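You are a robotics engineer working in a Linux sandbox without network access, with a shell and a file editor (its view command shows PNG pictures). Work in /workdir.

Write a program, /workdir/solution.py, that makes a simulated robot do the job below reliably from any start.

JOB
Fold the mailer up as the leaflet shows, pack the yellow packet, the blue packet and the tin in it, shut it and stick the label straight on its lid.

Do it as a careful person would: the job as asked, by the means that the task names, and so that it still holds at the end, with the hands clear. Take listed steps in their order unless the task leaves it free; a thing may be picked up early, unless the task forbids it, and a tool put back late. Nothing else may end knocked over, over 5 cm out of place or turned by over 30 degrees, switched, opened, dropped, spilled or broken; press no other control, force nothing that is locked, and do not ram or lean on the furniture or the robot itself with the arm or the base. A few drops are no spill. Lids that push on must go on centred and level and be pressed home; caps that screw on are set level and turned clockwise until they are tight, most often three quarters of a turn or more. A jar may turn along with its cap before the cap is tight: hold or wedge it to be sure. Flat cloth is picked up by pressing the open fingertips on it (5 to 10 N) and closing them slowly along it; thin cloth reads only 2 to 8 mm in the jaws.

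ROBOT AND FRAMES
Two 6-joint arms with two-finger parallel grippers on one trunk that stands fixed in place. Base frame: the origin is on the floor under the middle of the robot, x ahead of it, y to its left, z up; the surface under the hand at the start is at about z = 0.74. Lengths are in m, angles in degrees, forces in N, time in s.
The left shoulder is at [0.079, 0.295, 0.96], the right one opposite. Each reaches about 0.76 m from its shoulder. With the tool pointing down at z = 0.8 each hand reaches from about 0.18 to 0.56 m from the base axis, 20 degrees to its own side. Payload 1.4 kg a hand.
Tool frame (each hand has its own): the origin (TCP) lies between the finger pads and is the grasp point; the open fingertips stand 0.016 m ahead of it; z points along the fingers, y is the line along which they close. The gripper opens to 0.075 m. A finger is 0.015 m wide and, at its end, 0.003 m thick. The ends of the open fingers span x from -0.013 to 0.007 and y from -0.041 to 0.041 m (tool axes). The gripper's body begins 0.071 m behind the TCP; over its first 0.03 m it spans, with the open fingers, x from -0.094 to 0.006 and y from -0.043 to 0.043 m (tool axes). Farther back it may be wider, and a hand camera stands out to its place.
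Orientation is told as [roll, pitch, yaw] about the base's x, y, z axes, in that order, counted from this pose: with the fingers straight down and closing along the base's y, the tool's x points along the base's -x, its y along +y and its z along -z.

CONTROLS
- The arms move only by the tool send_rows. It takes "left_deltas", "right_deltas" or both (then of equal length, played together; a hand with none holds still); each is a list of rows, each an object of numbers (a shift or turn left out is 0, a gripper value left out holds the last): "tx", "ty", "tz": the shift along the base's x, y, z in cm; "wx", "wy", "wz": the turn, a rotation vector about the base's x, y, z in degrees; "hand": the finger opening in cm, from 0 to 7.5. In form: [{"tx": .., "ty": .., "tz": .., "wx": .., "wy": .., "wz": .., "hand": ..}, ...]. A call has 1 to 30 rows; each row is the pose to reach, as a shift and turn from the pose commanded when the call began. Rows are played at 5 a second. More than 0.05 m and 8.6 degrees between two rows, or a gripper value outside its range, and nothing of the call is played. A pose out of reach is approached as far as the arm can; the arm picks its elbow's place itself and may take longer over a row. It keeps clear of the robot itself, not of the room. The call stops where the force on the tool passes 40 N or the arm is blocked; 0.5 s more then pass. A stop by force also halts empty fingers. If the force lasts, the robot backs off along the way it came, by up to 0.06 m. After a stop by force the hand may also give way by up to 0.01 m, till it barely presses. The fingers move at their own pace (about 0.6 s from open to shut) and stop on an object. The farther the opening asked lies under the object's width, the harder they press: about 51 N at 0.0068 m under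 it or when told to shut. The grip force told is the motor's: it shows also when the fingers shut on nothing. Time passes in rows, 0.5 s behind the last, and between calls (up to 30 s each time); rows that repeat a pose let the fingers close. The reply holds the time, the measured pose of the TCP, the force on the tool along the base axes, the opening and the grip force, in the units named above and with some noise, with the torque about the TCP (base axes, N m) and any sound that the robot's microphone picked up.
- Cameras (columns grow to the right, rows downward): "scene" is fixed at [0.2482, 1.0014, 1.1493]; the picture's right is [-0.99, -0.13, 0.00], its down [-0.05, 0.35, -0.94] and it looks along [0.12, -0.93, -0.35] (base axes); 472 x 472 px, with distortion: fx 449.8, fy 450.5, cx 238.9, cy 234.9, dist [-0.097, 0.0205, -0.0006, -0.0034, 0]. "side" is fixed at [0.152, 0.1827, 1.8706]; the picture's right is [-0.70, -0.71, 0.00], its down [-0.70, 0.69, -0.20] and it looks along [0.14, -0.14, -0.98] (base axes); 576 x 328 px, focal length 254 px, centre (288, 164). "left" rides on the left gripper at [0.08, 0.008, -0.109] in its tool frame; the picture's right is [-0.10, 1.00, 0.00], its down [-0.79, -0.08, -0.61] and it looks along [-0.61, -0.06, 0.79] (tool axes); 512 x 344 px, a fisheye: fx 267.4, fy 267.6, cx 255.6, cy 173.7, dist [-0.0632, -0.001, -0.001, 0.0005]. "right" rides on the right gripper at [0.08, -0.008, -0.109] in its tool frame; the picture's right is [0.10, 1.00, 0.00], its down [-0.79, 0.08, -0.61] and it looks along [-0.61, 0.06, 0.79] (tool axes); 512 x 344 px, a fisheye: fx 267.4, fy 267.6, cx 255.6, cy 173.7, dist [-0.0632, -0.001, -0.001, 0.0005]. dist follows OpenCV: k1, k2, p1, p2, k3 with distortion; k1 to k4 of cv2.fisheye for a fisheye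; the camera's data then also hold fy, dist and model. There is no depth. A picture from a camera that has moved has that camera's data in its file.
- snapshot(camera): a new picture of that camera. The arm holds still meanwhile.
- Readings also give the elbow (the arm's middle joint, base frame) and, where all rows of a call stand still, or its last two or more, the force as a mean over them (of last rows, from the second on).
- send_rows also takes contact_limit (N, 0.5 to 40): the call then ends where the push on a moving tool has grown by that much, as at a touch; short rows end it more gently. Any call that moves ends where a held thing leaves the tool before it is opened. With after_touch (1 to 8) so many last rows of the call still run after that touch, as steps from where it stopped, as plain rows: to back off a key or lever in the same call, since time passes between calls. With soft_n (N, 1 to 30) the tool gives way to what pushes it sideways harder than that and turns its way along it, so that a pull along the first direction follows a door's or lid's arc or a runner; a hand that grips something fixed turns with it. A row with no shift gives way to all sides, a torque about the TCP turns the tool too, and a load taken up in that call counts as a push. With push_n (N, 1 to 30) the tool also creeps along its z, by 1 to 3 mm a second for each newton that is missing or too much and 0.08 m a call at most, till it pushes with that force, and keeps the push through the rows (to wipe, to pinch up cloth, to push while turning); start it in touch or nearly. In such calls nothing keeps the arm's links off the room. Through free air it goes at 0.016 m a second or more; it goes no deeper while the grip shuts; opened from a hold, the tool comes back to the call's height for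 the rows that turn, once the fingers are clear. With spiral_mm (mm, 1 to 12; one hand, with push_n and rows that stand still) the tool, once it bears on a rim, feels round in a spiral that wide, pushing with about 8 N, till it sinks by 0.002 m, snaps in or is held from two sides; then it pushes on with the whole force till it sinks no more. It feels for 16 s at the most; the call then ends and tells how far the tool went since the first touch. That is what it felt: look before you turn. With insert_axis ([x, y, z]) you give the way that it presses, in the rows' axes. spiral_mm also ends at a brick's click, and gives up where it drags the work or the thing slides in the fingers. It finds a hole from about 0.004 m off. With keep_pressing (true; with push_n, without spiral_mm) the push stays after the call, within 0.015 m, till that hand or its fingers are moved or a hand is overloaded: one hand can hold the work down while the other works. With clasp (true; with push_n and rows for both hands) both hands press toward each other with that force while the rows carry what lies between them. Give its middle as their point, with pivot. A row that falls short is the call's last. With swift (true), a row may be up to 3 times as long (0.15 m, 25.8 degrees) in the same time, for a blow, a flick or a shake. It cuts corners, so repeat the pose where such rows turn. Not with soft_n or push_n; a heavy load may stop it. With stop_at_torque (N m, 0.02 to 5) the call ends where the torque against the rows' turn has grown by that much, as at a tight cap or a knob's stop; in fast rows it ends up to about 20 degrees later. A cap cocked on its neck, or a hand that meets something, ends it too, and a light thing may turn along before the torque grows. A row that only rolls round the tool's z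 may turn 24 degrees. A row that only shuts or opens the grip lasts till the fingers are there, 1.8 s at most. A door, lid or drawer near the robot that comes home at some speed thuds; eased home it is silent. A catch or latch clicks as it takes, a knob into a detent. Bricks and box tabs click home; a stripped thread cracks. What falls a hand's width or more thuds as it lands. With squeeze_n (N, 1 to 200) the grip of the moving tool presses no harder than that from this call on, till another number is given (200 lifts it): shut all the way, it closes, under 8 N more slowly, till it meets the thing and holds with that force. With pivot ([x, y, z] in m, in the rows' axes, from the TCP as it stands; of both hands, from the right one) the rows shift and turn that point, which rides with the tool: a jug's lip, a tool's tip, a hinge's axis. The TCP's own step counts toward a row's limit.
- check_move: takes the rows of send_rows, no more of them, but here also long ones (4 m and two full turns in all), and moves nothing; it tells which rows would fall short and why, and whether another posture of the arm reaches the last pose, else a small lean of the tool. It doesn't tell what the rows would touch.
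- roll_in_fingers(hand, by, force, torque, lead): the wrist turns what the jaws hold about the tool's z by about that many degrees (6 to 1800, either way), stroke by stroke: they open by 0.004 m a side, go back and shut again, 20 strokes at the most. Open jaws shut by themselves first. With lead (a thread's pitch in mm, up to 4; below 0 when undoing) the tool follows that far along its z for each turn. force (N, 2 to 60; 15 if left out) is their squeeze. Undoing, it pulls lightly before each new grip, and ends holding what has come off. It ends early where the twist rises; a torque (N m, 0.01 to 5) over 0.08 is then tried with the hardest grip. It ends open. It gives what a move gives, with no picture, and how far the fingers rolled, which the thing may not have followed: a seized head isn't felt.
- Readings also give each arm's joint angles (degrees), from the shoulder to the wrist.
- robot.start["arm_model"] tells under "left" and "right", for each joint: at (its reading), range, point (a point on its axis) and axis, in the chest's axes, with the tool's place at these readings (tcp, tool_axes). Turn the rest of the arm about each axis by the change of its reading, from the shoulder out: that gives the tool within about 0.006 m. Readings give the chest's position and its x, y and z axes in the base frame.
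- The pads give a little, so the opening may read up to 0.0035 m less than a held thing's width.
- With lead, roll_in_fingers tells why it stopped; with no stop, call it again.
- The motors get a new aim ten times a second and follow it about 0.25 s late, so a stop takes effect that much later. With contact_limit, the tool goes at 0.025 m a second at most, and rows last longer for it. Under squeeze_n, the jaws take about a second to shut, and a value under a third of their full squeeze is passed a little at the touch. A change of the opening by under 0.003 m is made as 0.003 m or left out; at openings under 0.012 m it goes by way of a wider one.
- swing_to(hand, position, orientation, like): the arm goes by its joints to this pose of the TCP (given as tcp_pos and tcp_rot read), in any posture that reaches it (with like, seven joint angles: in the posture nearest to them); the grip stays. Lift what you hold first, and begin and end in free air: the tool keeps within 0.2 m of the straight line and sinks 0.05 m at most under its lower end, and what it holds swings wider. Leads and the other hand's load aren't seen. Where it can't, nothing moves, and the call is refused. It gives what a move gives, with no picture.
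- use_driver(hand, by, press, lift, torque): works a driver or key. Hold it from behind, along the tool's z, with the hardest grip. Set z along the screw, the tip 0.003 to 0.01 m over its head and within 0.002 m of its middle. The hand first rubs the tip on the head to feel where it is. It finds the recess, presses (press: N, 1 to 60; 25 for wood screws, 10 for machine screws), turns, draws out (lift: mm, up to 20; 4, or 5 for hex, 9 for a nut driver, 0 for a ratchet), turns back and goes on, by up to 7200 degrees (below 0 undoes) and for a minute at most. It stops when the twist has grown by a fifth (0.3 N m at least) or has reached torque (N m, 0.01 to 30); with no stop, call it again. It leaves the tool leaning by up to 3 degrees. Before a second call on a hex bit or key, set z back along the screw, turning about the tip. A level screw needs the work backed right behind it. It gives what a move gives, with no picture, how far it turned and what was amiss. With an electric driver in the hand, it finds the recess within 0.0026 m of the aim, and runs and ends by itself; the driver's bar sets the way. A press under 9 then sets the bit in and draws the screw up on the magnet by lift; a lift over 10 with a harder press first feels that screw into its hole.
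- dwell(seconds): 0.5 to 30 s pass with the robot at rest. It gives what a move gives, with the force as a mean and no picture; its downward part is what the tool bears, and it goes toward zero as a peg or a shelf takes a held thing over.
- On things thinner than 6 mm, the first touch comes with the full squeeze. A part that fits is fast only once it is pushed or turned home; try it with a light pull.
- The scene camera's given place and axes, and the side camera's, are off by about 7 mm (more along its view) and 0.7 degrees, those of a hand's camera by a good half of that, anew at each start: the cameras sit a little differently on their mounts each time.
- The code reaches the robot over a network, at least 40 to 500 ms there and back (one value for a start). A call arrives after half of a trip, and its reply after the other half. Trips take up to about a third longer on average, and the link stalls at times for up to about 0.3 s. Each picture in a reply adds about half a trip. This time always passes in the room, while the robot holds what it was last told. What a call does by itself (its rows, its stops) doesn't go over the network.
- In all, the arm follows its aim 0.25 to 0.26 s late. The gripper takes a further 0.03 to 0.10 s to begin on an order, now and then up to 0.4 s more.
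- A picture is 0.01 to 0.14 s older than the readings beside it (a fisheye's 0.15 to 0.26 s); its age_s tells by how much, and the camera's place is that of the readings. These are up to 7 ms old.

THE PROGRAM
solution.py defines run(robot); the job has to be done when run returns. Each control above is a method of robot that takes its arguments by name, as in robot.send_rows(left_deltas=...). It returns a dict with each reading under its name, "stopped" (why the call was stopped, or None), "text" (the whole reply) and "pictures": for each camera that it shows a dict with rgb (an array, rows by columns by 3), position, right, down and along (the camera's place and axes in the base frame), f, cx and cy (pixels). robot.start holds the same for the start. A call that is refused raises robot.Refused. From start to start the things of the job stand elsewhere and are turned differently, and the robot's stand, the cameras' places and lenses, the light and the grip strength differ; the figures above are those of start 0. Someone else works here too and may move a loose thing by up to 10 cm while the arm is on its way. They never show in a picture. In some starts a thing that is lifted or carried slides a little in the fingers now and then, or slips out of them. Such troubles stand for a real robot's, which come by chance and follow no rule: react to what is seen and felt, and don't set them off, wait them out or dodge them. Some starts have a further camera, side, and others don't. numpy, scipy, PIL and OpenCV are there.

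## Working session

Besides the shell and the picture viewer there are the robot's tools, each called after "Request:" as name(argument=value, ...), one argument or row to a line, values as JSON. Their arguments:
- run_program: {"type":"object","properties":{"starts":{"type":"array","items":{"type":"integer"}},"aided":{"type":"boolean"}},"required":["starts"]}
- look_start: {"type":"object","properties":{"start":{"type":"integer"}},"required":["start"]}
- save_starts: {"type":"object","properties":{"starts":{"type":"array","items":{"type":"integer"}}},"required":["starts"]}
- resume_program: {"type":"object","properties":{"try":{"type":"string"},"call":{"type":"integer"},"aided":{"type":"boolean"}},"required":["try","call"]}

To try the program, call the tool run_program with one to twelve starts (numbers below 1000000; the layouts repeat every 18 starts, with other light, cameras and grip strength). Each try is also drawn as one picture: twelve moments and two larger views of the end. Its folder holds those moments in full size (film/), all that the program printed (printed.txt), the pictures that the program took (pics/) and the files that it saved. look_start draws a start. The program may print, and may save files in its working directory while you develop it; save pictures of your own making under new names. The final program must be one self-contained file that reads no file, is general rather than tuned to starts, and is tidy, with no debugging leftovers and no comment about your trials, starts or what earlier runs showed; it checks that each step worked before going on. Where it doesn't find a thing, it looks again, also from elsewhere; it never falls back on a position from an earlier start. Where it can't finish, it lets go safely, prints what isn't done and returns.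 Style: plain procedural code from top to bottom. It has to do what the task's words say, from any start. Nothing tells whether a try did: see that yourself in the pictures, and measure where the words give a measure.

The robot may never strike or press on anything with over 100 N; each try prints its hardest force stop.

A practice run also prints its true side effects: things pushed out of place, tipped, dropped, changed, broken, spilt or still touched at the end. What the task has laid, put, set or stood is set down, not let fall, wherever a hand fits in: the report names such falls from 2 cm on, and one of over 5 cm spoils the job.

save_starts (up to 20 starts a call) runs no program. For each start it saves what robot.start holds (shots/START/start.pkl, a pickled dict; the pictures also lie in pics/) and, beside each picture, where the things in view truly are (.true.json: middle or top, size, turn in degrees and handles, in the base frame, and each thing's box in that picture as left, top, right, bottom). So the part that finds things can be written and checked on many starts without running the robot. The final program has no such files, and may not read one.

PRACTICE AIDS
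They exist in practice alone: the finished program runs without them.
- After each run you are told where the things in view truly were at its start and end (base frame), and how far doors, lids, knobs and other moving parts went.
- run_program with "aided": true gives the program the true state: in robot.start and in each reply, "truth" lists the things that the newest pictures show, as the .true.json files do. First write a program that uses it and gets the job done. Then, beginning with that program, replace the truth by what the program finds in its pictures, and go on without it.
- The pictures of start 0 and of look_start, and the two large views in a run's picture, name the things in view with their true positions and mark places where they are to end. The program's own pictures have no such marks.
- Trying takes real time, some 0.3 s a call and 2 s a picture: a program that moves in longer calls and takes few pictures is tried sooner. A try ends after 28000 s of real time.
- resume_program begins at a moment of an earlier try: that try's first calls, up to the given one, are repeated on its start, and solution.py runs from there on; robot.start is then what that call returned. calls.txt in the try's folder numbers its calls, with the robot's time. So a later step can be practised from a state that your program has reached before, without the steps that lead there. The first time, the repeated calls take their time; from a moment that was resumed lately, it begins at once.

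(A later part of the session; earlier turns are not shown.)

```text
truly, at the start (base frame, m): mailer middle [0.533, -0.013, 0.741], turned 61.0 degrees; packet middle [0.494, 0.351, 0.748], turned 68.0 degrees; mailer inside top [0.53, -0.011, 0.743], turned 61.0 degrees; packet middle [0.715, 0.333, 0.748], turned 73.0 degrees; tin middle [0.676, 0.488, 0.748], turned 86.0 degrees; label middle [0.467, -0.322, 0.815], turned -115.0 degrees; mailer left lid wing middle [0.325, -0.019, 0.741], turned to 0.0 degrees (shut 90.0, open 0.0); mailer left back ear middle [0.401, -0.067, 0.741], turned to 0.0 degrees (shut 90.0, open 0.0); mailer left wall top middle [0.452, -0.159, 0.741], turned to 0.0 degrees (shut 90.0, open 0.0); mailer left outer wall middle [0.471, -0.124, 0.741], turned to -0.0 degrees (shut 90.0, open 0.0); mailer left inner wall middle [0.433, -0.193, 0.741], turned to 0.0 degrees (shut 90.0, open 0.0); mailer lid middle [0.377, 0.075, 0.741], turned to -0.0 degrees (shut 90.0, open 0.0); mailer back wall middle [0.454, 0.031, 0.741], turned to -0.0 degrees (shut 90.0, open 0.0); mailer tuck flap middle [0.302, 0.116, 0.741], turned to -0.0 degrees (shut 90.0, open 0.0); mailer left front ear middle [0.557, -0.153, 0.741], turned to -0.0 degrees (shut 90.0, open 0.0); mailer right lid wing middle [0.429, 0.167, 0.741], turned to 0.0 degrees (shut 90.0, open 0.0)
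truly, at the end (base frame, m): mailer middle [0.432, -0.067, 0.741], turned -82.0 degrees; packet middle [0.43, -0.067, 0.751], turned -81.0 degrees; mailer inside top [0.436, -0.067, 0.743], turned -82.0 degrees; packet middle [0.432, -0.067, 0.767], turned -81.0 degrees; tin middle [0.429, -0.068, 0.783], turned -81.0 degrees; label middle [0.431, -0.081, 0.814], turned -82.0 degrees; label feeder middle [0.502, -0.338, 0.777], turned -115.0 degrees; mailer right wall top middle [0.444, -0.154, 0.815], turned to 89.2 degrees (shut 90.0, open 0.0); mailer right front ear middle [0.414, -0.158, 0.777], turned to 89.5 degrees (shut 90.0, open 0.0); mailer right outer wall middle [0.444, -0.158, 0.778], turned to 89.6 degrees (shut 90.0, open 0.0); mailer right inner wall middle [0.444, -0.15, 0.779], turned to 90.3 degrees (shut 90.0, open 0.0); mailer right lid wing middle [0.445, -0.143, 0.785], turned to 96.0 degrees (shut 90.0, open 0.0); mailer right back ear middle [0.473, -0.15, 0.776], turned to 89.5 degrees (shut 90.0, open 0.0); mailer front wall middle [0.378, -0.075, 0.778], turned to 89.3 degrees (shut 90.0, open 0.0); mailer tuck flap middle [0.381, -0.074, 0.777], turned to 88.2 degrees (shut 90.0, open 0.0); mailer lid middle [0.432, -0.067, 0.812], turned to 91.5 degrees (shut 90.0, open 0.0)
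truly, parts that move: mailer left lid wing turns from 90 (shut) to 0 (open) degrees: 0 at the start, -1 to 162.6 on the way, 93.5 at the end; mailer left back ear turns from 90 (shut) to 0 (open) degrees: 0 at the start, -6.7 to 165.2 on the way, 89.5 at the end; mailer left wall top turns from 90 (shut) to 0 (open) degrees: 0 at the start, 0 to 99 on the way, 87.7 at the end; mailer left outer wall turns from 90 (shut) to 0 (open) degrees: -0 at the start, -0.5 to 90.4 on the way, 89.6 at the end; mailer left inner wall turns from 90 (shut) to 0 (open) degrees: 0 at the start, 0 to 110.9 on the way, 91.8 at the end; mailer lid turns from 90 (shut) to 0 (open) degrees: -0 at the start, -48.8 to 91.5 on the way, 91.5 at the end; mailer back wall turns from 90 (shut) to 0 (open) degrees: -0 at the start, -0 to 139.4 on the way, 91 at the end; mailer tuck flap turns from 90 (shut) to 0 (open) degrees: -0 at the start, -0.9 to 137.7 on the way, 88.2 at the end
The mailer is folded, packed, shut and labelled.

start 354: the program ran to its end; ended at 1147 s after 615 calls; force stops 0; side effects: none; picture: runs/100_start354/film.png
truly, at the start (base frame, m): mailer middle [0.479, 0.087, 0.741], turned 94.0 degrees; packet middle [0.342, 0.298, 0.748], turned 53.0 degrees; mailer inside top [0.475, 0.087, 0.743], turned 94.0 degrees; packet middle [0.609, 0.45, 0.748], turned -10.0 degrees; tin middle [0.614, 0.371, 0.748], turned -1.0 degrees; label middle [0.418, -0.37, 0.815], turned -119.0 degrees; mailer left lid wing middle [0.308, -0.031, 0.741], turned to 0.0 degrees (shut 90.0, open 0.0); mailer lid middle [0.3, 0.075, 0.741], turned to -0.0 degrees (shut 90.0, open 0.0); mailer tuck flap middle [0.215, 0.07, 0.741], turned to -0.0 degrees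 (shut 90.0, open 0.0); mailer left back ear middle [0.398, -0.03, 0.741], turned to 0.0 degrees (shut 90.0, open 0.0); mailer back wall middle [0.389, 0.081, 0.741], turned to -0.0 degrees (shut 90.0, open 0.0); mailer right lid wing middle [0.294, 0.182, 0.741], turned to 0.0 degrees (shut 90.0, open 0.0); mailer left outer wall middle [0.488, -0.04, 0.741], turned to -0.0 degrees (shut 90.0, open 0.0); mailer right back ear middle [0.383, 0.192, 0.741], turned to 0.0 degrees (shut 90.0, open 0.0); mailer left wall top middle [0.49, -0.08, 0.741], turned to 0.0 degrees (shut 90.0, open 0.0); mailer right inner wall middle [0.466, 0.293, 0.741], turned to 0.0 degrees (shut 90.0, open 0.0)
truly, at the end (base frame, m): mailer middle [0.44, -0.065, 0.741], turned -83.0 degrees; packet middle [0.435, -0.062, 0.751], turned -82.0 degrees; mailer inside top [0.444, -0.064, 0.743], turned -83.0 degrees; packet middle [0.437, -0.063, 0.767], turned -82.0 degrees; tin middle [0.436, -0.061, 0.783], turned -82.0 degrees; label middle [0.443, -0.079, 0.814], turned -84.0 degrees; label feeder middle [0.451, -0.388, 0.777], turned -119.0 degrees; mailer right wall top middle [0.45, -0.152, 0.815], turned to 89.5 degrees (shut 90.0, open 0.0); mailer right front ear middle [0.42, -0.155, 0.777], turned to 89.5 degrees (shut 90.0, open 0.0); mailer right outer wall middle [0.451, -0.155, 0.778], turned to 89.6 degrees (shut 90.0, open 0.0); mailer right inner wall middle [0.45, -0.148, 0.779], turned to 89.9 degrees (shut 90.0, open 0.0); mailer right lid wing middle [0.451, -0.141, 0.785], turned to 94.5 degrees (shut 90.0, open 0.0); mailer front wall middle [0.386, -0.071, 0.778], turned to 89.3 degrees (shut 90.0, open 0.0); mailer tuck flap middle [0.389, -0.071, 0.777], turned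 to 88.2 degrees (shut 90.0, open 0.0); mailer lid middle [0.44, -0.065, 0.812], turned to 91.5 degrees (shut 90.0, open 0.0)
truly, parts that move: mailer left lid wing turns from 90 (shut) to 0 (open) degrees: 0 at the start, -0.8 to 166 on the way, 95.4 at the end; mailer lid turns from 90 (shut) to 0 (open) degrees: -0 at the start, -49.5 to 91.5 on the way, 91.5 at the end; mailer tuck flap turns from 90 (shut) to 0 (open) degrees: -0 at the start, -0 to 140.2 on the way, 88.2 at the end; mailer left back ear turns from 90 (shut) to 0 (open) degrees: 0 at the start, -8 to 162.5 on the way, 89.5 at the end; mailer back wall turns from 90 (shut) to 0 (open) degrees: -0 at the start, -0.2 to 140.1 on the way, 91 at the end; mailer right lid wing turns from 90 (shut) to 0 (open) degrees: 0 at the start, 0 to 165.1 on the way, 94.5 at the end; mailer left outer wall turns from 90 (shut) to 0 (open) degrees: -0 at the start, -0.1 to 90.4 on the way, 89.6 at the end; mailer right back ear turns from 90 (shut) to 0 (open) degrees: 0 at the start, -8 to 162.4 on the way, 89.5 at the end
The mailer is folded, packed, shut and labelled.

start 355: the program ran to its end; ended at 1298 s after 634 calls; force stops 0; side effects: none; picture: runs/100_start355/film.png
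truly, at the start (base frame, m): mailer middle [0.481, 0.046, 0.741], turned -42.0 degrees; packet middle [0.34, 0.412, 0.748], turned 53.0 degrees; mailer inside top [0.484, 0.049, 0.743], turned -42.0 degrees; packet middle [0.449, 0.465, 0.748], turned -72.0 degrees; tin middle [0.644, 0.401, 0.748], turned -127.0 degrees; label middle [0.399, -0.279, 0.815], turned -112.0 degrees; mailer left inner wall middle [0.329, 0.186, 0.741], turned to 0.0 degrees (shut 90.0, open 0.0); label feeder middle [0.435, -0.293, 0.777], turned -112.0 degrees; mailer left wall top middle [0.358, 0.159, 0.741], turned to 0.0 degrees (shut 90.0, open 0.0); mailer left outer wall middle [0.387, 0.132, 0.741], turned to -0.0 degrees (shut 90.0, open 0.0); mailer left back ear middle [0.459, 0.187, 0.741], turned to 0.0 degrees (shut 90.0, open 0.0); mailer left front ear middle [0.339, 0.056, 0.741], turned to -0.0 degrees (shut 90.0, open 0.0); mailer left lid wing middle [0.523, 0.25, 0.741], turned to 0.0 degrees (shut 90.0, open 0.0); mailer back wall middle [0.542, 0.113, 0.741], turned to -0.0 degrees (shut 90.0, open 0.0); mailer front wall middle [0.42, -0.02, 0.741], turned to 0.0 degrees (shut 90.0, open 0.0); mailer lid middle [0.602, 0.179, 0.741], turned to -0.0 degrees (shut 90.0, open 0.0)
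truly, at the end (base frame, m): mailer middle [0.437, -0.057, 0.741], turned -83.0 degrees; packet middle [0.433, -0.064, 0.751], turned -79.0 degrees; mailer inside top [0.441, -0.057, 0.743], turned -83.0 degrees; packet middle [0.434, -0.064, 0.767], turned 101.0 degrees; tin middle [0.431, -0.061, 0.783], turned 101.0 degrees; label middle [0.438, -0.073, 0.814], turned -83.0 degrees; label feeder middle [0.434, -0.293, 0.777], turned -112.0 degrees; mailer right wall top middle [0.448, -0.144, 0.815], turned to 88.3 degrees (shut 90.0, open 0.0); mailer right front ear middle [0.418, -0.148, 0.777], turned to 89.5 degrees (shut 90.0, open 0.0); mailer right outer wall middle [0.448, -0.147, 0.778], turned to 89.6 degrees (shut 90.0, open 0.0); mailer right inner wall middle [0.447, -0.14, 0.779], turned to 91.1 degrees (shut 90.0, open 0.0); mailer right lid wing middle [0.449, -0.134, 0.785], turned to 92.8 degrees (shut 90.0, open 0.0); mailer right back ear middle [0.477, -0.14, 0.776], turned to 89.5 degrees (shut 90.0, open 0.0); mailer front wall middle [0.383, -0.064, 0.778], turned to 89.3 degrees (shut 90.0, open 0.0); mailer tuck flap middle [0.386, -0.064, 0.777], turned to 88.2 degrees (shut 90.0, open 0.0); mailer lid middle [0.437, -0.057, 0.812], turned to 91.5 degrees (shut 90.0, open 0.0)
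truly, parts that move: mailer left inner wall turns from 90 (shut) to 0 (open) degrees: 0 at the start, 0 to 111.6 on the way, 91.2 at the end; mailer left wall top turns from 90 (shut) to 0 (open) degrees: 0 at the start, 0 to 99 on the way, 88.3 at the end; mailer left outer wall turns from 90 (shut) to 0 (open) degrees: -0 at the start, -0.1 to 90.4 on the way, 89.6 at the end; mailer left back ear turns from 90 (shut) to 0 (open) degrees: 0 at the start, -8.6 to 165.8 on the way, 89.5 at the end; mailer left front ear turns from 90 (shut) to 0 (open) degrees: -0 at the start, -8 to 166.3 on the way, 89.5 at the end; mailer left lid wing turns from 90 (shut) to 0 (open) degrees: 0 at the start, -0.7 to 160.8 on the way, 92.6 at the end; mailer back wall turns from 90 (shut) to 0 (open) degrees: -0 at the start, -0.1 to 140.4 on the way, 91 at the end; mailer front wall turns from 90 (shut) to 0 (open) degrees: 0 at the start, 0 to 140.4 on the way, 89.3 at the end
The mailer is folded, packed, shut and labelled.
```

```bash
cd /workdir && tail -75 runs/100_start335/calls.txt | tr '\n' ';' ; echo; ls runs/100_start335/pics | grep png | sort -n | tail -26 | tr '\n' ' '; echo; tail -60 runs/100_start353/calls.txt | tr '\n' ';'; ls runs/100_start353/pics | grep png | sort -n | tail -26 | tr '\n' ' '; echo; grep -h "^L3" runs/098_start*/log.txt | head -60
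```

```text
600 1003.3 s send_rows;601 1003.4 s snapshot;602 1006.6 s send_rows;603 1009.8 s send_rows;604 1011.2 s send_rows;605 1015.8 s send_rows;606 1017.8 s send_rows;607 1017.9 s snapshot;608 1018.0 s snapshot;609 1018.2 s snapshot;610 1023.4 s send_rows;611 1027.7 s send_rows;612 1027.8 s snapshot;613 1030.3 s send_rows;614 1033.1 s send_rows;615 1034.1 s send_rows;616 1036.9 s send_rows;617 1038.5 s send_rows;618 1040.7 s send_rows;619 1043.9 s send_rows;620 1046.7 s send_rows;621 1050.7 s send_rows;622 1052.9 s send_rows;623 1054.9 s send_rows;624 1058.7 s send_rows;625 1058.8 s snapshot;626 1061.9 s send_rows;627 1062.2 s snapshot;628 1062.4 s snapshot;629 1062.5 s snapshot;630 1063.5 s send_rows;631 1066.1 s send_rows;632 1070.1 s send_rows;633 1072.3 s send_rows;634 1074.5 s send_rows;635 1075.7 s send_rows;636 1077.7 s send_rows;637 1078.9 s send_rows;638 1080.1 s send_rows;639 1082.1 s send_rows;640 1083.5 s send_rows;641 1087.5 s send_rows;642 1090.3 s send_rows;643 1090.4 s snapshot;644 1090.6 s snapshot;645 1090.7 s snapshot;646 1093.3 s send_rows;647 1094.2 s send_rows;648 1097.0 s send_rows;649 1097.8 s send_rows;650 1100.6 s send_rows;651 1101.4 s send_rows;652 1104.2 s send_rows;653 1105.0 s send_rows;654 1107.8 s send_rows;655 1108.7 s send_rows;656 1111.5 s send_rows;657 1112.5 s send_rows;658 1115.3 s send_rows;659 1116.2 s send_rows;660 1119.0 s send_rows;661 1119.8 s send_rows;662 1122.6 s send_rows;663 1123.4 s send_rows;664 1126.2 s send_rows;665 1127.8 s send_rows;666 1131.6 s send_rows;667 1131.7 s snapshot;668 1136.6 s send_rows;669 1137.8 s send_rows;670 1139.3 s send_rows;671 1141.1 s send_rows;672 1142.3 s send_rows;673 1143.7 s send_rows;674 1145.5 s send_rows;
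596_scene.png 599_left.png 600_right.png 601_scene.png 607_left.png 608_right.png 609_scene.png 619_left.png 620_right.png 621_scene.png 628_left.png 629_right.png 630_scene.png 633_right.png 639_left.png 640_right.png 641_scene.png 644_right.png 657_right.png 659_left.png 660_right.png 661_scene.png 675_left.png 676_right.png 677_scene.png 699_right.png 
607 1173.2 s snapshot;608 1176.0 s send_rows;609 1179.1 s send_rows;610 1180.3 s send_rows;611 1183.3 s send_rows;612 1185.1 s send_rows;613 1187.5 s send_rows;614 1191.2 s send_rows;615 1194.2 s send_rows;616 1198.2 s send_rows;617 1200.8 s send_rows;618 1203.0 s send_rows;619 1207.1 s send_rows;620 1207.4 s snapshot;621 1210.8 s send_rows;622 1211.1 s snapshot;623 1211.5 s snapshot;624 1212.0 s snapshot;625 1213.3 s send_rows;626 1216.1 s send_rows;627 1220.4 s send_rows;628 1222.8 s send_rows;629 1225.2 s send_rows;630 1226.6 s send_rows;631 1228.8 s send_rows;632 1230.2 s send_rows;633 1231.7 s send_rows;634 1234.1 s send_rows;635 1235.8 s send_rows;636 1240.0 s send_rows;637 1243.0 s send_rows;638 1243.3 s snapshot;639 1243.8 s snapshot;640 1244.3 s snapshot;641 1247.2 s send_rows;642 1248.2 s send_rows;643 1251.3 s send_rows;644 1252.3 s send_rows;645 1255.3 s send_rows;646 1256.3 s send_rows;647 1259.4 s send_rows;648 1260.4 s send_rows;649 1263.4 s send_rows;650 1264.4 s send_rows;651 1267.4 s send_rows;652 1268.7 s send_rows;653 1271.7 s send_rows;654 1272.8 s send_rows;655 1275.8 s send_rows;656 1276.8 s send_rows;657 1279.9 s send_rows;658 1281.0 s send_rows;659 1284.0 s send_rows;660 1285.8 s send_rows;661 1290.1 s send_rows;662 1290.3 s snapshot;663 1295.6 s send_rows;664 1295.9 s snapshot;665 1296.4 s snapshot;666 1296.8 s snapshot;600_scene.png 606_left.png 607_right.png 608_scene.png 618_left.png 619_right.png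 620_scene.png 627_left.png 628_right.png 629_scene.png 632_right.png 638_left.png 639_right.png 640_scene.png 643_right.png 656_right.png 658_left.png 659_right.png 660_scene.png 674_left.png 675_right.png 676_scene.png 698_right.png 700_left.png 701_right.png 702_scene.png 
L3 laid w0 near -21,9 far -20,9 box 0 lab 7,88
L3 tacked w0 near -22,6 far -22,6 box -1 lab 7,86
L3 opened w30 near -22,6 far 8,6 box 1 lab 10,88
L3 down w44 near -22,11 far 22,7 box 1 lab 11,88
L3 down w30 near -21,2 far 8,-1 box 1 lab 12,88
L3 peeled w75 near -58,3 far 16,-1 box 9 lab -0,75
L3 lifted w74 near -68,38 far 6,37 box 9 lab -0,75
L3 laid w0 near -20,10 far -20,11 box 0 lab 12,88
L3 tacked w0 near -22,8 far -21,8 box -1 lab 12,86
L3 opened w30 near -21,8 far 8,8 box -3 lab 17,89
L3 down w44 near -22,11 far 22,7 box -3 lab 17,89
L3 down w29 near -21,1 far 8,-2 box -3 lab 18,88
L3 peeled w75 near -56,2 far 19,-2 box 9 lab 4,74
L3 lifted w75 near -68,37 far 7,37 box 9 lab 4,74
L3 laid w0 near -23,11 far -22,11 box 0 lab 7,89
L3 tacked w0 near -24,7 far -23,8 box -1 lab 8,86
L3 opened w30 near -23,8 far 6,8 box -1 lab 11,96
L3 down w44 near -23,10 far 21,6 box -1 lab 14,99
L3 down w30 near -23,1 far 7,-2 box -1 lab 13,88
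L3 peeled w72 near -57,2 far 15,-2 box 6 lab -0,75
L3 lifted w72 near -66,39 far 6,39 box 6 lab -0,75
L3 laid w0 near -21,9 far -21,9 box 0 lab 5,88
L3 tacked w0 near -22,6 far -22,6 box -1 lab 5,86
L3 opened w30 near -21,5 far 8,6 box 0 lab 10,88
L3 down w43 near -20,10 far 23,6 box 0 lab 11,88
L3 down w30 near -21,0 far 8,-2 box 0 lab 11,88
L3 peeled w75 near -58,2 far 17,-2 box 7 lab -3,74
L3 lifted w75 near -67,38 far 8,38 box 7 lab -3,74
L3 laid w0 near -21,12 far -21,12 box 0 lab 7,90
L3 tacked w0 near -22,7 far -22,7 box 0 lab 7,86
L3 opened w30 near -22,7 far 8,7 box -1 lab 11,88
L3 down w44 near -23,9 far 22,5 box -1 lab 13,89
L3 down w30 near -21,2 far 9,-1 box -1 lab 13,88
L3 peeled w75 near -56,3 far 18,-1 box 8 lab 0,75
L3 lifted w75 near -69,38 far 6,38 box 8 lab 0,75
L3 laid w0 near -21,12 far -20,12 box 0 lab 8,89
L3 tacked w0 near -22,8 far -22,8 box 0 lab 8,86
L3 opened w30 near -22,8 far 8,8 box 0 lab 12,88
L3 down w44 near -24,7 far 20,3 box 0 lab 12,88
L3 down w30 near -23,1 far 7,-2 box 0 lab 13,88
L3 peeled w72 near -55,3 far 17,-1 box 10 lab 1,74
L3 lifted w72 near -65,39 far 7,39 box 9 lab 1,74
L3 laid w0 near -22,10 far -21,10 box 0 lab 5,88
L3 tacked w0 near -23,7 far -23,7 box -1 lab 5,86
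L3 opened w30 near -23,8 far 7,8 box 0 lab 10,88
L3 down w44 near -22,11 far 22,7 box 1 lab 11,88
L3 down w30 near -22,3 far 7,0 box 0 lab 11,88
L3 peeled w75 near -58,4 far 16,0 box 8 lab -2,74
L3 lifted w75 near -68,38 far 7,38 box 8 lab -2,74
L3 laid w0 near -21,12 far -21,12 box 0 lab 8,89
L3 tacked w0 near -22,8 far -22,8 box 0 lab 8,86
L3 opened w30 near -20,8 far 9,9 box 0 lab 13,88
L3 down w44 near -24,11 far 20,7 box 0 lab 12,90
L3 down w30 near -22,2 far 8,-1 box 0 lab 14,88
L3 peeled w75 near -56,3 far 19,-1 box 9 lab 1,74
L3 lifted w75 near -67,39 far 8,39 box 8 lab 1,74
L3 laid w0 near -21,11 far -21,11 box 0 lab 8,88
L3 tacked w0 near -23,7 far -22,8 box -1 lab 8,86
L3 opened w29 near -22,8 far 7,8 box 2 lab 10,88
L3 down w44 near -23,8 far 21,4 box 1 lab 12,88
```

```bash
cd /workdir && python3 tools/sheet.py tmp/v.png 3 1.2 runs/100_start335/pics/{644,657,660,676,699}_right.png runs/100_start335/pics/675_left.png runs/100_start353/pics/{656,675}_right.png runs/100_start353/pics/674_left.png; grep -h -A12 "^label above" runs/094_start286/log.txt runs/093_start270/log.txt | cut -c1-200;  grep -h "^L3" runs/098_start*/log.txt | tail -10; cat tools/sheet.py
```

```text
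label above t973 w0.30 [0.447, -0.037, 0.882] [ 10.  20. 142.] yaw -79.0/-79 tilt 64 [0.842, 0.922]
label laid t979 w0.30 [0.432, -0.042, 0.83] [12.  5. 90.] yaw -79.0/-79 tilt 10 [0.814, 0.846]
L3 laid w0 near -23,9 far -23,10 box 0 lab 5,90
L3 opened w30 near -22,10 far 8,10 box -2 lab 21,92
L3 down w45 near -23,9 far 22,5 box -2 lab 24,83
L3 down w30 near -23,1 far 7,-2 box -1 lab 23,82
L3 peeled w75 near -59,3 far 16,-2 box 9 lab 21,76
label lifted t998 w74.90 [0.457, -0.037, 0.816] [11. 21. 76.] yaw -79.0/-79 tilt 3 [0.814, 0.817]
L3 lifted w75 near -67,40 far 7,39 box 9 lab 21,76
label pressed t1035 w0.00 [0.457, -0.037, 0.815] [11. 21. 75.] yaw -79.0/-79 tilt 3 [0.813, 0.817]
#DBG stuck 0.8765971 [0.0145 0.0292 0.    ]
LOC 46 t1044 share 0.77 doubt 1.7 moved -1,5,0 err -1.3,-2.2,0.0 t0 lid 86(2)/92
CK label_mailer 629
--
label above t939 w0.40 [0.472, -0.068, 0.874] [ 19.  21. 134.] yaw -81.0/-81 tilt 63 [0.833, 0.915]
label laid t946 w0.40 [0.459, -0.069, 0.827] [19. 10. 87.] yaw -82.0/-81 tilt 2 [0.814, 0.841]
label lifted t964 w74.90 [0.474, -0.064, 0.815] [16. 16. 75.] yaw -82.0/-82 tilt 3 [0.813, 0.817]
label pressed t1001 w0.00 [0.474, -0.064, 0.815] [16. 16. 75.] yaw -82.0/-82 tilt 3 [0.812, 0.817]
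#DBG stuck 0.91301125 [ 0.0137  0.0253 -1.    ]
LOC 46 t1010 share 0.88 doubt 1.7 moved -5,10,-1 err 1.0,-0.1,0.9 t0 lid 89(1)/92
CK label_mailer 602
The mailer is folded, packed, shut and labelled.
L3 down w30 near -28,1 far 2,-2 box 3 lab 8,87
L3 peeled w75 near -61,3 far 14,-2 box 12 lab 1,75
L3 lifted w75 near -67,38 far 8,38 box 12 lab 1,75
L3 laid w0 near -22,9 far -22,10 box 0 lab 4,89
L3 tacked w0 near -23,5 far -23,5 box -1 lab 4,86
L3 opened w30 near -24,7 far 6,7 box -2 lab 8,88
L3 down w44 near -23,10 far 21,7 box -2 lab 11,88
L3 down w30 near -23,0 far 7,-3 box -2 lab 11,88
L3 peeled w75 near -60,2 far 15,-2 box 7 lab -2,74
L3 lifted w75 near -67,37 far 8,37 box 7 lab -2,74
#!/usr/bin/env python3
"""sheet.py out cols scale [rot180] files..."""
import sys,cv2,numpy as np,os
out,cols,scale=sys.argv[1],int(sys.argv[2]),float(sys.argv[3]); fs=sys.argv[4:]
rot=False
if fs[0]=='rot': rot=True; fs=fs[1:]
ims=[]
for f in fs:
    im=cv2.imread(f)
    if rot: im=im[::-1,::-1]
    im=cv2.resize(im,None,fx=scale,fy=scale,interpolation=cv2.INTER_CUBIC if scale>1 else cv2.INTER_AREA)
    cv2.putText(im,os.path.basename(f)[:-4],(4,14),0,0.45,(0,255,255),1); ims.append(im)
H=max(i.shape[0] for i in ims); W=max(i.shape[1] for i in ims)
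ims=[cv2.copyMakeBorder(i,0,H-i.shape[0],0,W-i.shape[1],cv2.BORDER_CONSTANT) for i in ims]
while len(ims)%cols: ims.append(np.zeros_like(ims[0]))
cv2.imwrite(out,np.vstack([np.hstack(ims[i:i+cols]) for i in range(0,len(ims),cols)]))
```

View /workdir/tmp/v.png

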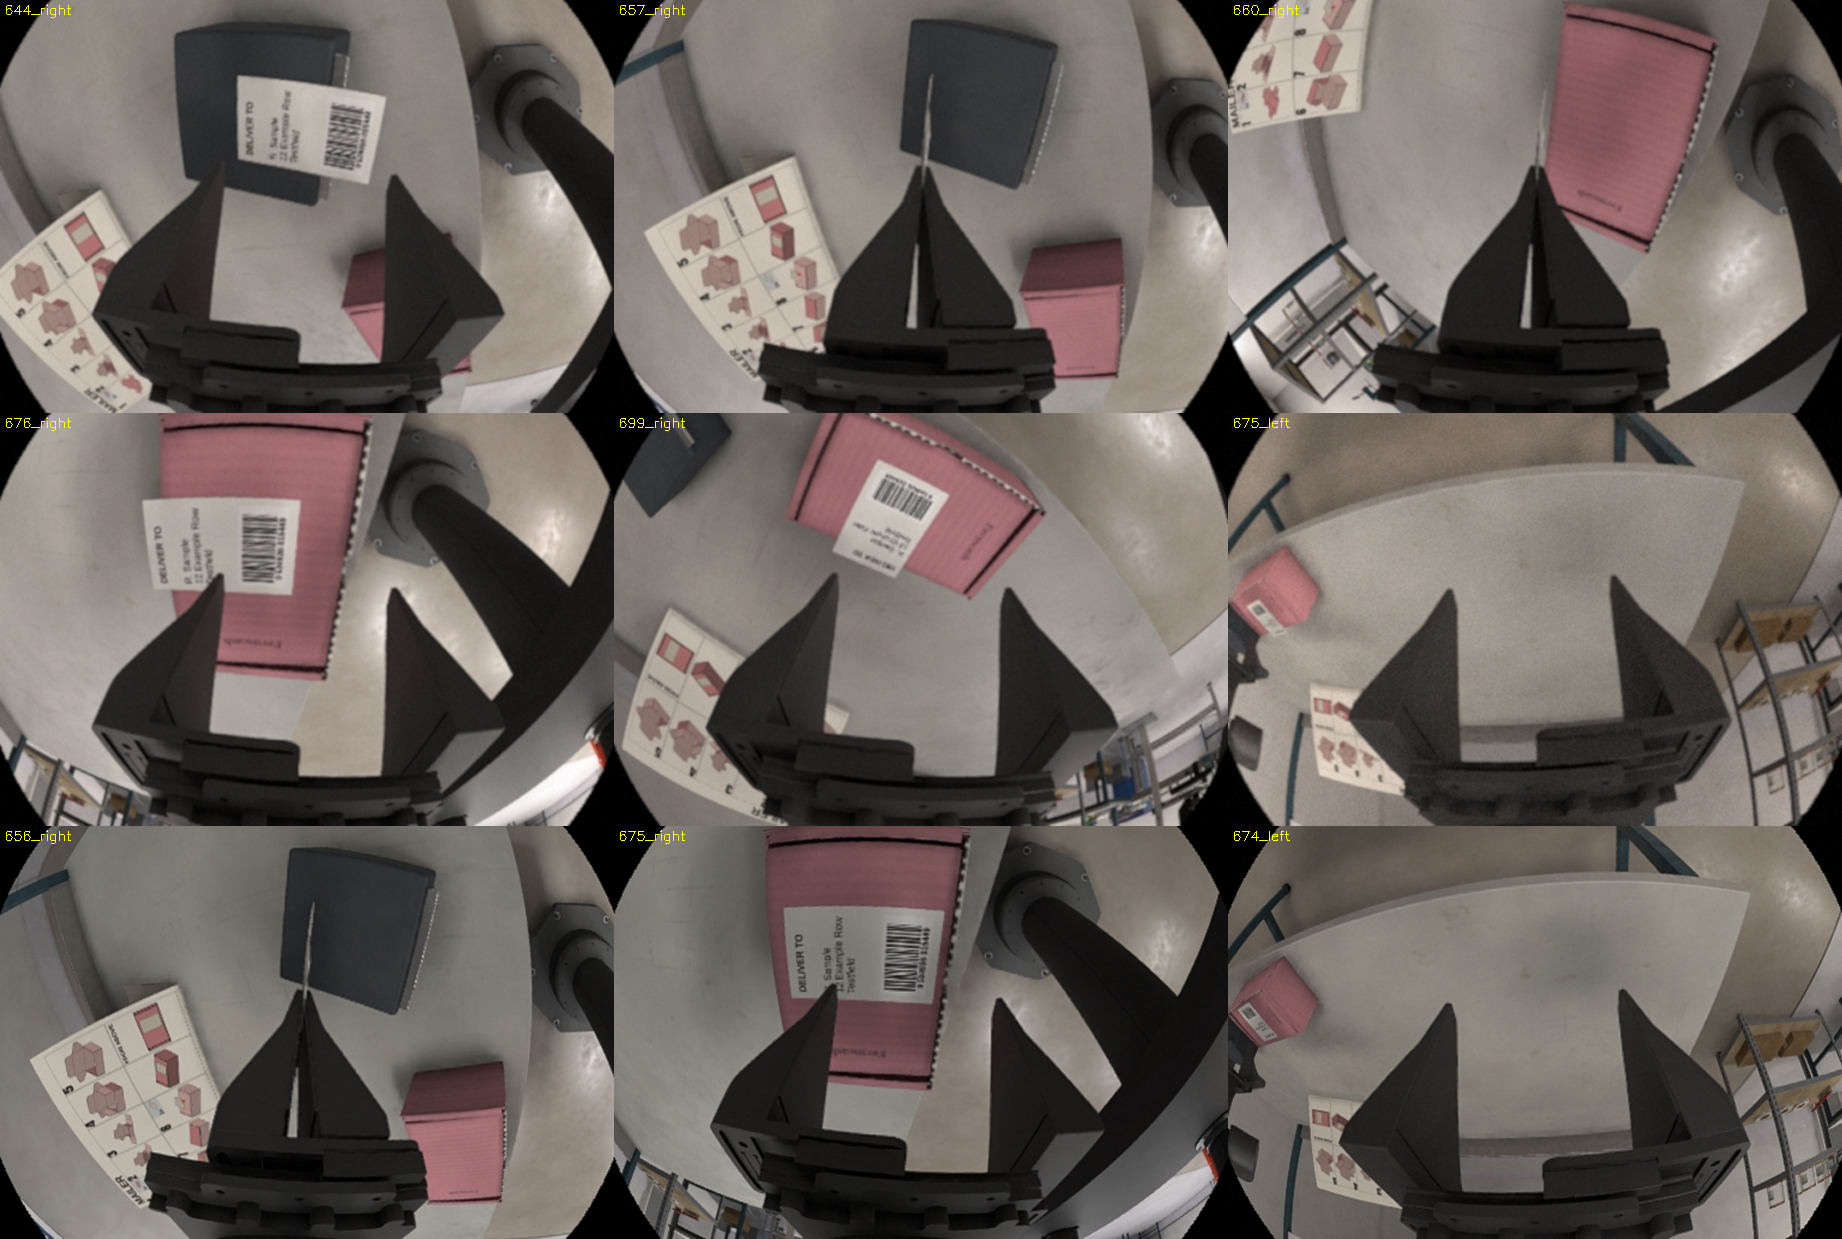

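```bash
cd /workdir && cat tools/design.py | cut -c1-220; sed -n 1,60p tools/scan.py | cut -c1-220; grep -h "#DBG way (" runs/0{93,94,98}*/log.txt | cut -c1-100 | sort | uniq | head -40
```

```text
"""offline clearance model. from design import *"""
import glob,sys,numpy as np
exec(''.join(open(f).read() for f in sorted(glob.glob('/workdir/src/?_*.py'))))
from scipy.spatial import ConvexHull
np.set_printoptions(precision=1,suppress=True,linewidth=200)
S.update(offset={h:np.zeros(6) for h in HANDS})
LEV=[(16,-7,2),(0,-26,5),(-15,-44,9),(-35,-68,17),(-55,-92,22),(-62,-92,22)]  # z, xmin, thickness (convex hull)
def _hull(V):
    V=np.array(V,float); H=ConvexHull(V); E=np.unique(np.round(H.equations,6),axis=0)
    pts=[]
    for tri in H.simplices:
        a,b,c=V[tri]; n=int(max(np.linalg.norm(b-a),np.linalg.norm(c-a),np.linalg.norm(c-b))/14)+1
        pts+=[a+(b-a)*i/n+(c-a)*j/n for i in range(n+1) for j in range(n+1-i)]
    pts=np.array(pts); _,i=np.unique(np.round(pts/9),axis=0,return_index=True)
    return V,E,np.r_[V,pts[i]]
def _box(x,y,z): return [(a,b,c) for a in x for b in y for c in z]
FING={s:[_hull([(x,s*y,z) for z,x0,t in pr for x in (x0,6) for y in (0,t)]) for pr in (LEV[0:3],LEV[2:4],LEV[3:6])] for s in (1,-1)}
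BODY=[_hull(_box((-94,6),(-43,43),(-62,-90))),_hull([(-44+30*np.cos(a),30*np.sin(a),z) for a in np.arange(8)*np.pi/4 for z in (-88,-190)]),
      _hull(_box((-20,70),(-14,14),(-110,-126))),_hull(_box((66,100),(-24,24),(-100,-132)))]
def parts(w): return [(V,E,P,np.array([0,s*w/2,0])) for s in (1,-1) for V,E,P in FING[s]]+[(V,E,P,np.zeros(3)) for V,E,P in BODY]
def sdf(T,w,P,skip=0):
    """mm distance of base points P (m) from gripper at T, opening w mm; skip=1 leaves out the last 31 mm of the fingers, 2 the last 51"""
    Q=(P-T[:3,3])@T[:3,:3]*1000; d=np.full(len(Q),999.)
    for i,(V,E,_,o) in enumerate(parts(w)):
        if i<6 and i%3<skip: continue
        d=np.minimum(d,((Q-o)@E[:,:3].T+E[:,3]).max(1))
    return d
_pc={}
def gpoints(T,w,verts=False):
    k=(round(w),verts)
    if k not in _pc: _pc[k]=np.vstack([(V if verts else P)+o for V,E,P,o in parts(w)])/1000
    return apply(T,_pc[k])
def links(h,T):
    p,w,_=chain(h,ik(h,T)[0]); return [(p[0],p[1],.042),(p[1],p[2],.038),(p[2],p[3],.038),(p[3]+.05*w,p[3]+.066*w,.038)]
def capd(L,P):
    d=np.full(len(P),999.)
    for a,b,r in L:
        t=np.clip((P-a)@(b-a)/((b-a)@(b-a)),0,1); d=np.minimum(d,(np.linalg.norm(P-a-t[:,None]*(b-a),axis=1)-r)*1000)
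    return d
def _samples(poly):
    poly=np.array(poly,np.float32); P=[*poly]+[a+(b-a)*s for a,b in zip(poly,np.roll(poly,-1,0)) for s in np.arange(0,1,5/np.linalg.norm(b-a))]
    lo,hi=poly.min(0),poly.max(0)
    P+=[(x,y) for x in np.arange(lo[0]+6,hi[0],12) for y in np.arange(lo[1]+6,hi[1],12) if cv2.pointPolygonTest(poly,(float(x),float(y)),False)>0]
    return np.c_[np.array(P)/1000,np.full(len(P),CARD/2)]
SAMP={n:_samples(p[3]) for n,p in PANELS.items()}
def check(box,angles,hands,touch={},extra=None):
    """hands: {h:(T,w mm)}; touch: {h:{panel: skip level}} -> dict of clearances (mm) and joint margins (deg)"""
    F=folded(angles); out={}
    PP={n:apply(box@F[n],SAMP[n]) for n in PANELS}; allp=np.vstack(list(PP.values())); idx=np.cumsum([0]+[len(v) for v in PP.values()])
    L={h:links(h,T) for h,(T,w) in hands.items()}
    for h,(T,w) in hands.items():
        d=np.minimum(sdf(T,w,allp),capd(L[h][1:],allp))-1.35; best=(999,'')
        for i,n in enumerate(PP):
            m=d[idx[i]:idx[i+1]].min(); k=touch.get(h,{}).get(n,0)
            if k==.5:
                sel=((PP[n]-T[:3,3])@T[:3,2])<0.003; m=sdf(T,w,PP[n][sel]).min()-1.35+7 if sel.any() else 99
            elif k: m=99 if k>2 else sdf(T,w,PP[n],k).min()-1.35+(4 if k==1 else 0)
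            if m<best[0]: best=(m,n)
        out[h[0]+' card']=best
        V=gpoints(T,w,True); far=((V-T[:3,3])@T[:3,2])<-0.03
        out[h[0]+' table']=(min((V[far,2].min()-TABLE)*1000,min((min(a[2],b[2])-r-TABLE)*1000 for a,b,r in L[h][1:])),'')
        P=np.vstack([V]+[[b] for a,b,r in L[h][1:]]); r=np.r_[np.zeros(len(V)),.04,.04,.04]
        e=np.c_[P[:,0]-.145,abs(P[:,1])-.45,abs(P[:,2]-.865)-.03]; out[h[0]+' plate']=((np.linalg.norm(np.maximum(e,0),axis=1)+np.minimum(e.max(1),0)-r).min()*1000,'')
        out[h[0]+' own']=(capd([(shoulder(h)-UP*.08,shoulder(h)+UP*.0,.05),L[h][0]],V).min(),'')
        q,m=ik(h,T); out[h[0]+' joint']=(m,'q%d'%(np.minimum(q-LIMITS[:,0],LIMITS[:,1]-q).argmin()+1) if q[2]+BEND-.3>np.radians(m)+1e-6 else 'far')
        if extra is not None: out[h[0]+' extra']=(min(sdf(T,w,extra).min(),capd(L[h][1:],extra).min()),'')
    if len(hands)==2:
        (a,(Ta,wa)),(b,(Tb,wb))=hands.items(); Pa,Pb=gpoints(Ta,wa),gpoints(Tb,wb)
        C=np.vstack([np.linspace(p,q,8) for p,q,r in L[b]])
        out['hands']=(min(sdf(Ta,wa,Pb).min(),capd(L[a],Pb).min(),capd(L[b],Pa).min(),capd(L[a],C).min()-40),'')
    return out
WANT={'own':40,'card':10,'table':12,'plate':42,'joint':14,'hands':55,'extra':20}
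def worst(states):
    W={}
    for i,s in enumerate(states):
        for k,(v,n) in check(*s).items():
            if k not in W or v<W[k][0]: W[k]=(v,n,i)
    return W
def cost(states,want=WANT):
    c=0
    for s in states:
        for k,(v,n) in check(*s).items():
            w=want[k.split()[-1]]; c+=max(0,1-v/w)**2+0.01*np.exp(-np.clip(v/w,0,9))
    return c
def report(states): print('  '.join(f'{k}={v:.0f}{"("+n+")" if n else ""}@{i}' for k,(v,n,i) in worst(states).items() if v<60))
def optimise(f,x0,sig,iters=30,pop=24,seed=0,extra=lambda x:0,want=WANT):
    rng=np.random.default_rng(seed); m=np.array(x0,float); C=np.diag(np.array(sig,float)**2); best=(cost(f(m),want)+extra(m),m)
    for _ in range(iters):
        X=rng.multivariate_normal(m,C,pop); c=np.array([cost(f(x),want)+extra(x) for x in X]); o=c.argsort()[:pop//4]
        if c[o[0]]<best[0]: best=(c[o[0]],X[o[0]])
        D=X[o]-m; C=.75*C+.25*D.T@D/len(D); m=X[o].mean(0)
    print('cost %.2f'%best[0],np.round(best[1]).astype(int).tolist()); report(f(best[1])); return best[1]
def draw(states,name='/workdir/tmp/a.png',eye=(1,0.0,0.75),size=330,k=520,cols=4):
    ims=[]; R=axes(-np.array(eye,float),cross(-np.array(eye,float),UP)*1.0)
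    for box,angles,hands,*_ in states:
        F=folded(angles); c=box[:3,3]+[0,0,.08]; polys=[]
        for n,p in PANELS.items(): polys.append((apply(box@F[n],np.c_[np.array(p[3])/1000,np.zeros(len(p[3]))]),(190,160,250),0))
        for h,(T,w) in hands.items():
            for V,E,P,o in parts(w): polys.append((apply(T,(V+o)/1000),(200,120,60) if h=='left' else (60,170,60),1))
            for a,b,r in links(h,T)[1:]: polys.append((np.vstack([p+r*np.array([np.cos(t)*R[:,0]+np.sin(t)*R[:,1] for t in np.arange(8)*np.pi/4]) for p in (a,b)]),(210,210,210),1))
        im=np.full((size,size,3),255,np.uint8)
        for P,col,hull in sorted(polys,key=lambda p:-(p[0].mean(0)@R[:,2])+(0 if p[0][:,2].max()>TABLE+.005 else -9)):
            px=(((P-c)@R)[:,:2]*k+size/2).astype(np.int32); px=cv2.convexHull(px) if hull else px
            cv2.fillPoly(im,[px],col); cv2.polylines(im,[px],True,(0,0,0))
        ims.append(im)
    ims+=[ims[0]*0]*(-len(ims)%cols); cv2.imwrite(name,np.vstack([np.hstack(ims[i:i+cols]) for i in range(0,len(ims),cols)]))
LAB={0:(0.346,-0.384,-119),2:(0.405,-0.336,-126),5:(0.266,-0.317,-97),9:(0.372,-0.199,-118),10:(0.268,-0.288,-102),11:(.467,-.322,-115),13:(0.399,-0.279,-112),15:(.566,-.298,-123),16:(0.425,-0.234,-127),17:(.532,-.321,-1
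def feeder(s):
    T=on_table(*LAB[s]); return apply(T,np.array([(x,y,.077) for x in np.linspace(-.06,.06,7) for y in np.linspace(-.021,.097,7)]+[(x,-.045,.077) for x in (-.03,0,.03)]+[(-.06,y,z) for y in np.linspace(-.021,.097,7) for 
FEED=np.vstack([feeder(s) for s in (9,10,13,15,16)])
def spatula(heading,psi,phi,sigma,sgn):
    fwd=np.array([cosd(heading),sind(heading),0]); R=axes(-UP,sgn*cross(fwd,-UP))
    return turn(UP,sgn*psi)@R@turn((1,0,0),-sgn*phi)@turn((0,1,0),-sigma)
def grasp(angles,panel,x,y,heading,roll): return folded(angles)[panel]@tool((x,y,1.35),lean(heading,90,roll),(0,0,0))

def astride(hand,tilt,back=0): return turn((1,0,0),back)@lean(90+90*SIDE[hand],tilt,90*SIDE[hand])
SHELL={'front':89,'back':89.5}|{h+' '+k:90 for h in HANDS for k in('front ear','back ear','outer','top','inner')}
"""scan.py [layouts]: ideal-robot trace of stages() ; prints tight clearances per segment"""
import sys,io,contextlib,os
sys.path.insert(0,'/workdir/tools'); sys.path.insert(0,'/workdir/tmp')
import design as D, numpy as np
from layouts import things,EDGE
from d10 import L,FD
def trace(s,patch=None):
    os.chdir('/workdir/tmp'); os.environ['DRY']='1'; g={}; exec(open('/workdir/solution.py').read(),g); S=g['S']; log=[]; H=g['HANDS']
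    on_table=g['on_table']; T=things(s); m=[t for t in T if t['name']=='mailer'][0]
    class Fake:
        start={'pictures':{}}; Refused=Exception
        def reply(s):
            r=dict(stopped=None,text='heard: click, click',clock=0)
            for h in H:
                P=S['aim'][h] if 'aim' in S else g['parked'](h)
                r[h+'_tcp_pos']=P[:3,3]; r[h+'_tcp_rot']=g['Rotation'].from_matrix(P[:3,:3]@np.diag([-1.,1,-1])).as_euler('xyz',degrees=True)
                r[h+'_grip_width']=.0085; r[h+'_ft_force']=[0,0,0]
            return r
        def send_rows(s,**k): return s.reply()
        def dwell(s,**k): return s.reply()
    f=Fake(); f.start|=f.reply(); g['start_up'](f)
    S['box']=on_table(*m['centre'][:2],m['yaw']); S['feeder']=g['shifted'](on_table(*L[s]),g['UP']*.075)
    S['goods']={n:on_table(*t['centre'][:2],t['yaw']) for n,t in zip(g['HUES'],(t for t in T if t['name'] in('packet','tin')))}
    g['choose_work_area'](); S['box']=on_table(*S['work'],5)@g['inv'](g['MIDDLE'])
    S['goods']=dict(zip(g['HUES'],(on_table(.33,.54,75),on_table(.42,.54,75),on_table(.5,.5,45))))
    for h in H: S['aim'][h]=S['sent'][h]=g['clasp_pose'](h,S['box'],(0,297.5,270) if h=='left' else (0,-126,90),1 if h=='left' else 1,0,100)
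    for k in 's2 dbg_rows look sync guard checkpoint dbg_place search_goods search_label'.split(): g[k]=lambda *a,**k:None
    g['locate']=g['find_mailer']=lambda *a,**k:True; g['expect']=lambda a:S['angles'].update(a); g['is_resisted']=lambda h:True; g['lab2']=lambda t:log.append('label:'+t); g['fit_label']=lambda v,p:p; g['lies_inside']=la
    g['find_good']=lambda v,n:S['goods'][n]
    g['holds_card']=lambda h:True
    g['sh']=lambda h,t='':log.append(sys._getframe(1).f_code.co_name+':'+t); g['lab']=lambda t:log.append('label:'+t)
    move=g['move']
    def move2(paths,grips=None,**o):
        S['grip'].update(grips or {}); cur={h:(S['aim'][h],S['grip'][h]) for h in H}
        for i in range(max(map(len,paths.values()))):
            nxt=dict(cur)
            for h,p in paths.items():
                e=p[min(i,len(p)-1)]; e=e if isinstance(e,tuple) else (e,0); nxt[h]=(e[0],e[2] if len(e)>2 else cur[h][1])
            n=int(max(max(g['gap'](cur[h][0],nxt[h][0])[0]/.03,g['gap'](cur[h][0],nxt[h][0])[1]/12) for h in cur))+1
            for u in np.arange(1,n+1)/n: log.append((S['box'].copy(),dict(S['angles']),{h:(g['between'](cur[h][0],nxt[h][0],u),cur[h][1]+(nxt[h][1]-cur[h][1])*u) for h in cur}))
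            cur=nxt
        return move(paths,None,**o)
    g['move']=move2
    if patch: patch(g)
    with contextlib.redirect_stdout(io.StringIO()): g['stages']()
    seg=[];cur=[]
    for e in log:
        if isinstance(e,str): seg.append((e,cur)); cur=[]
        else: cur.append(e)
    return [x for x in seg+[('end',cur)] if x[1]],S
LIM={'own':30,'joint':7,'plate':28,'hands':45,'extra':8,'table':5}
def scan(s,patch=None):
    seg,S=trace(s,patch); P=D.apply(S['feeder'],FD); out=[]
    for tag,st in seg:
        W=D.worst([(b,a,h,{},P) for b,a,h in st])
        bad=[f'{k}={v:.0f}{n}@{i}/{len(st)}' for k,(v,n,i) in W.items() if v<LIM.get(k.split()[-1],-999) and not (k=='r extra' and tag.startswith('label'))]
        if bad: out.append(tag+' '+','.join(bad))
    print(s,np.round(S['work'],3).tolist(),' | '.join(out),flush=True)
if __name__=='__main__':
    for s in map(int,sys.argv[1:]): scan(s)
#DBG way (-1, 0, 64) 12.8 [  0.4449  -0.062  -72.4137]
#DBG way (-1, 0, 64) 12.8 [  0.4496  -0.0641 -71.887 ]
#DBG way (-1, 0, 64) 12.8 [  0.4531  -0.0697 -72.0378]
#DBG way (-1, 0, 64) 12.8 [  0.4537  -0.0643 -71.705 ]
#DBG way (1, -10, 76) 3.144885999092182 [  0.4421  -0.0616 -71.7941]
#DBG way (1, 0, 64) 12.8 [  0.3991  -0.0673 -82.2969]
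#DBG way (1, 0, 64) 12.8 [  0.4223  -0.0677 -81.8129]
#DBG way (1, 0, 64) 12.8 [  0.4269  -0.0507 -81.4691]
#DBG way (1, 0, 64) 12.8 [  0.4278  -0.0658 -81.9262]
#DBG way (1, 0, 64) 12.8 [  0.4301  -0.0665 -81.6078]
#DBG way (1, 0, 64) 12.8 [  0.4318  -0.0676 -81.235 ]
#DBG way (1, 0, 64) 12.8 [  0.432   -0.0513 -80.822 ]
#DBG way (1, 0, 64) 12.8 [  0.432   -0.07   -81.9855]
#DBG way (1, 0, 64) 12.8 [  0.4329  -0.0678 -81.7527]
#DBG way (1, 0, 64) 12.8 [  0.4329  -0.0678 -82.2639]
#DBG way (1, 0, 64) 12.8 [  0.433   -0.0648 -81.9334]
#DBG way (1, 0, 64) 12.8 [  0.4336  -0.0672 -81.6901]
#DBG way (1, 0, 64) 12.8 [  0.4354  -0.0661 -81.3986]
#DBG way (1, 0, 64) 12.8 [  0.4354  -0.068  -81.8539]
#DBG way (1, 0, 64) 12.8 [  0.4361  -0.0682 -81.5925]
#DBG way (1, 0, 64) 12.8 [  0.4362  -0.0658 -81.3499]
#DBG way (1, 0, 64) 12.8 [  0.4367  -0.0638 -81.6189]
#DBG way (1, 0, 64) 12.8 [  0.4374  -0.0688 -81.2349]
#DBG way (1, 0, 67) 11.900000000000002 [  0.4281  -0.0691 -82.046 ]
#DBG way (1, 0, 67) 11.900000000000002 [  0.4377  -0.0656 -81.4157]
#DBG way (1, 0, 73) 9.512990101449947 [  0.4339  -0.07   -82.0454]
#DBG way (1, 0, 76) -0.12776049735800754 [  0.4413  -0.0644 -81.6541]
#DBG way (1, 0, 76) 9.2 [  0.4369  -0.0673 -81.4892]
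#DBG way (1, 5, 64) 10.623093444793877 [  0.416    0.005  -82.8386]
```

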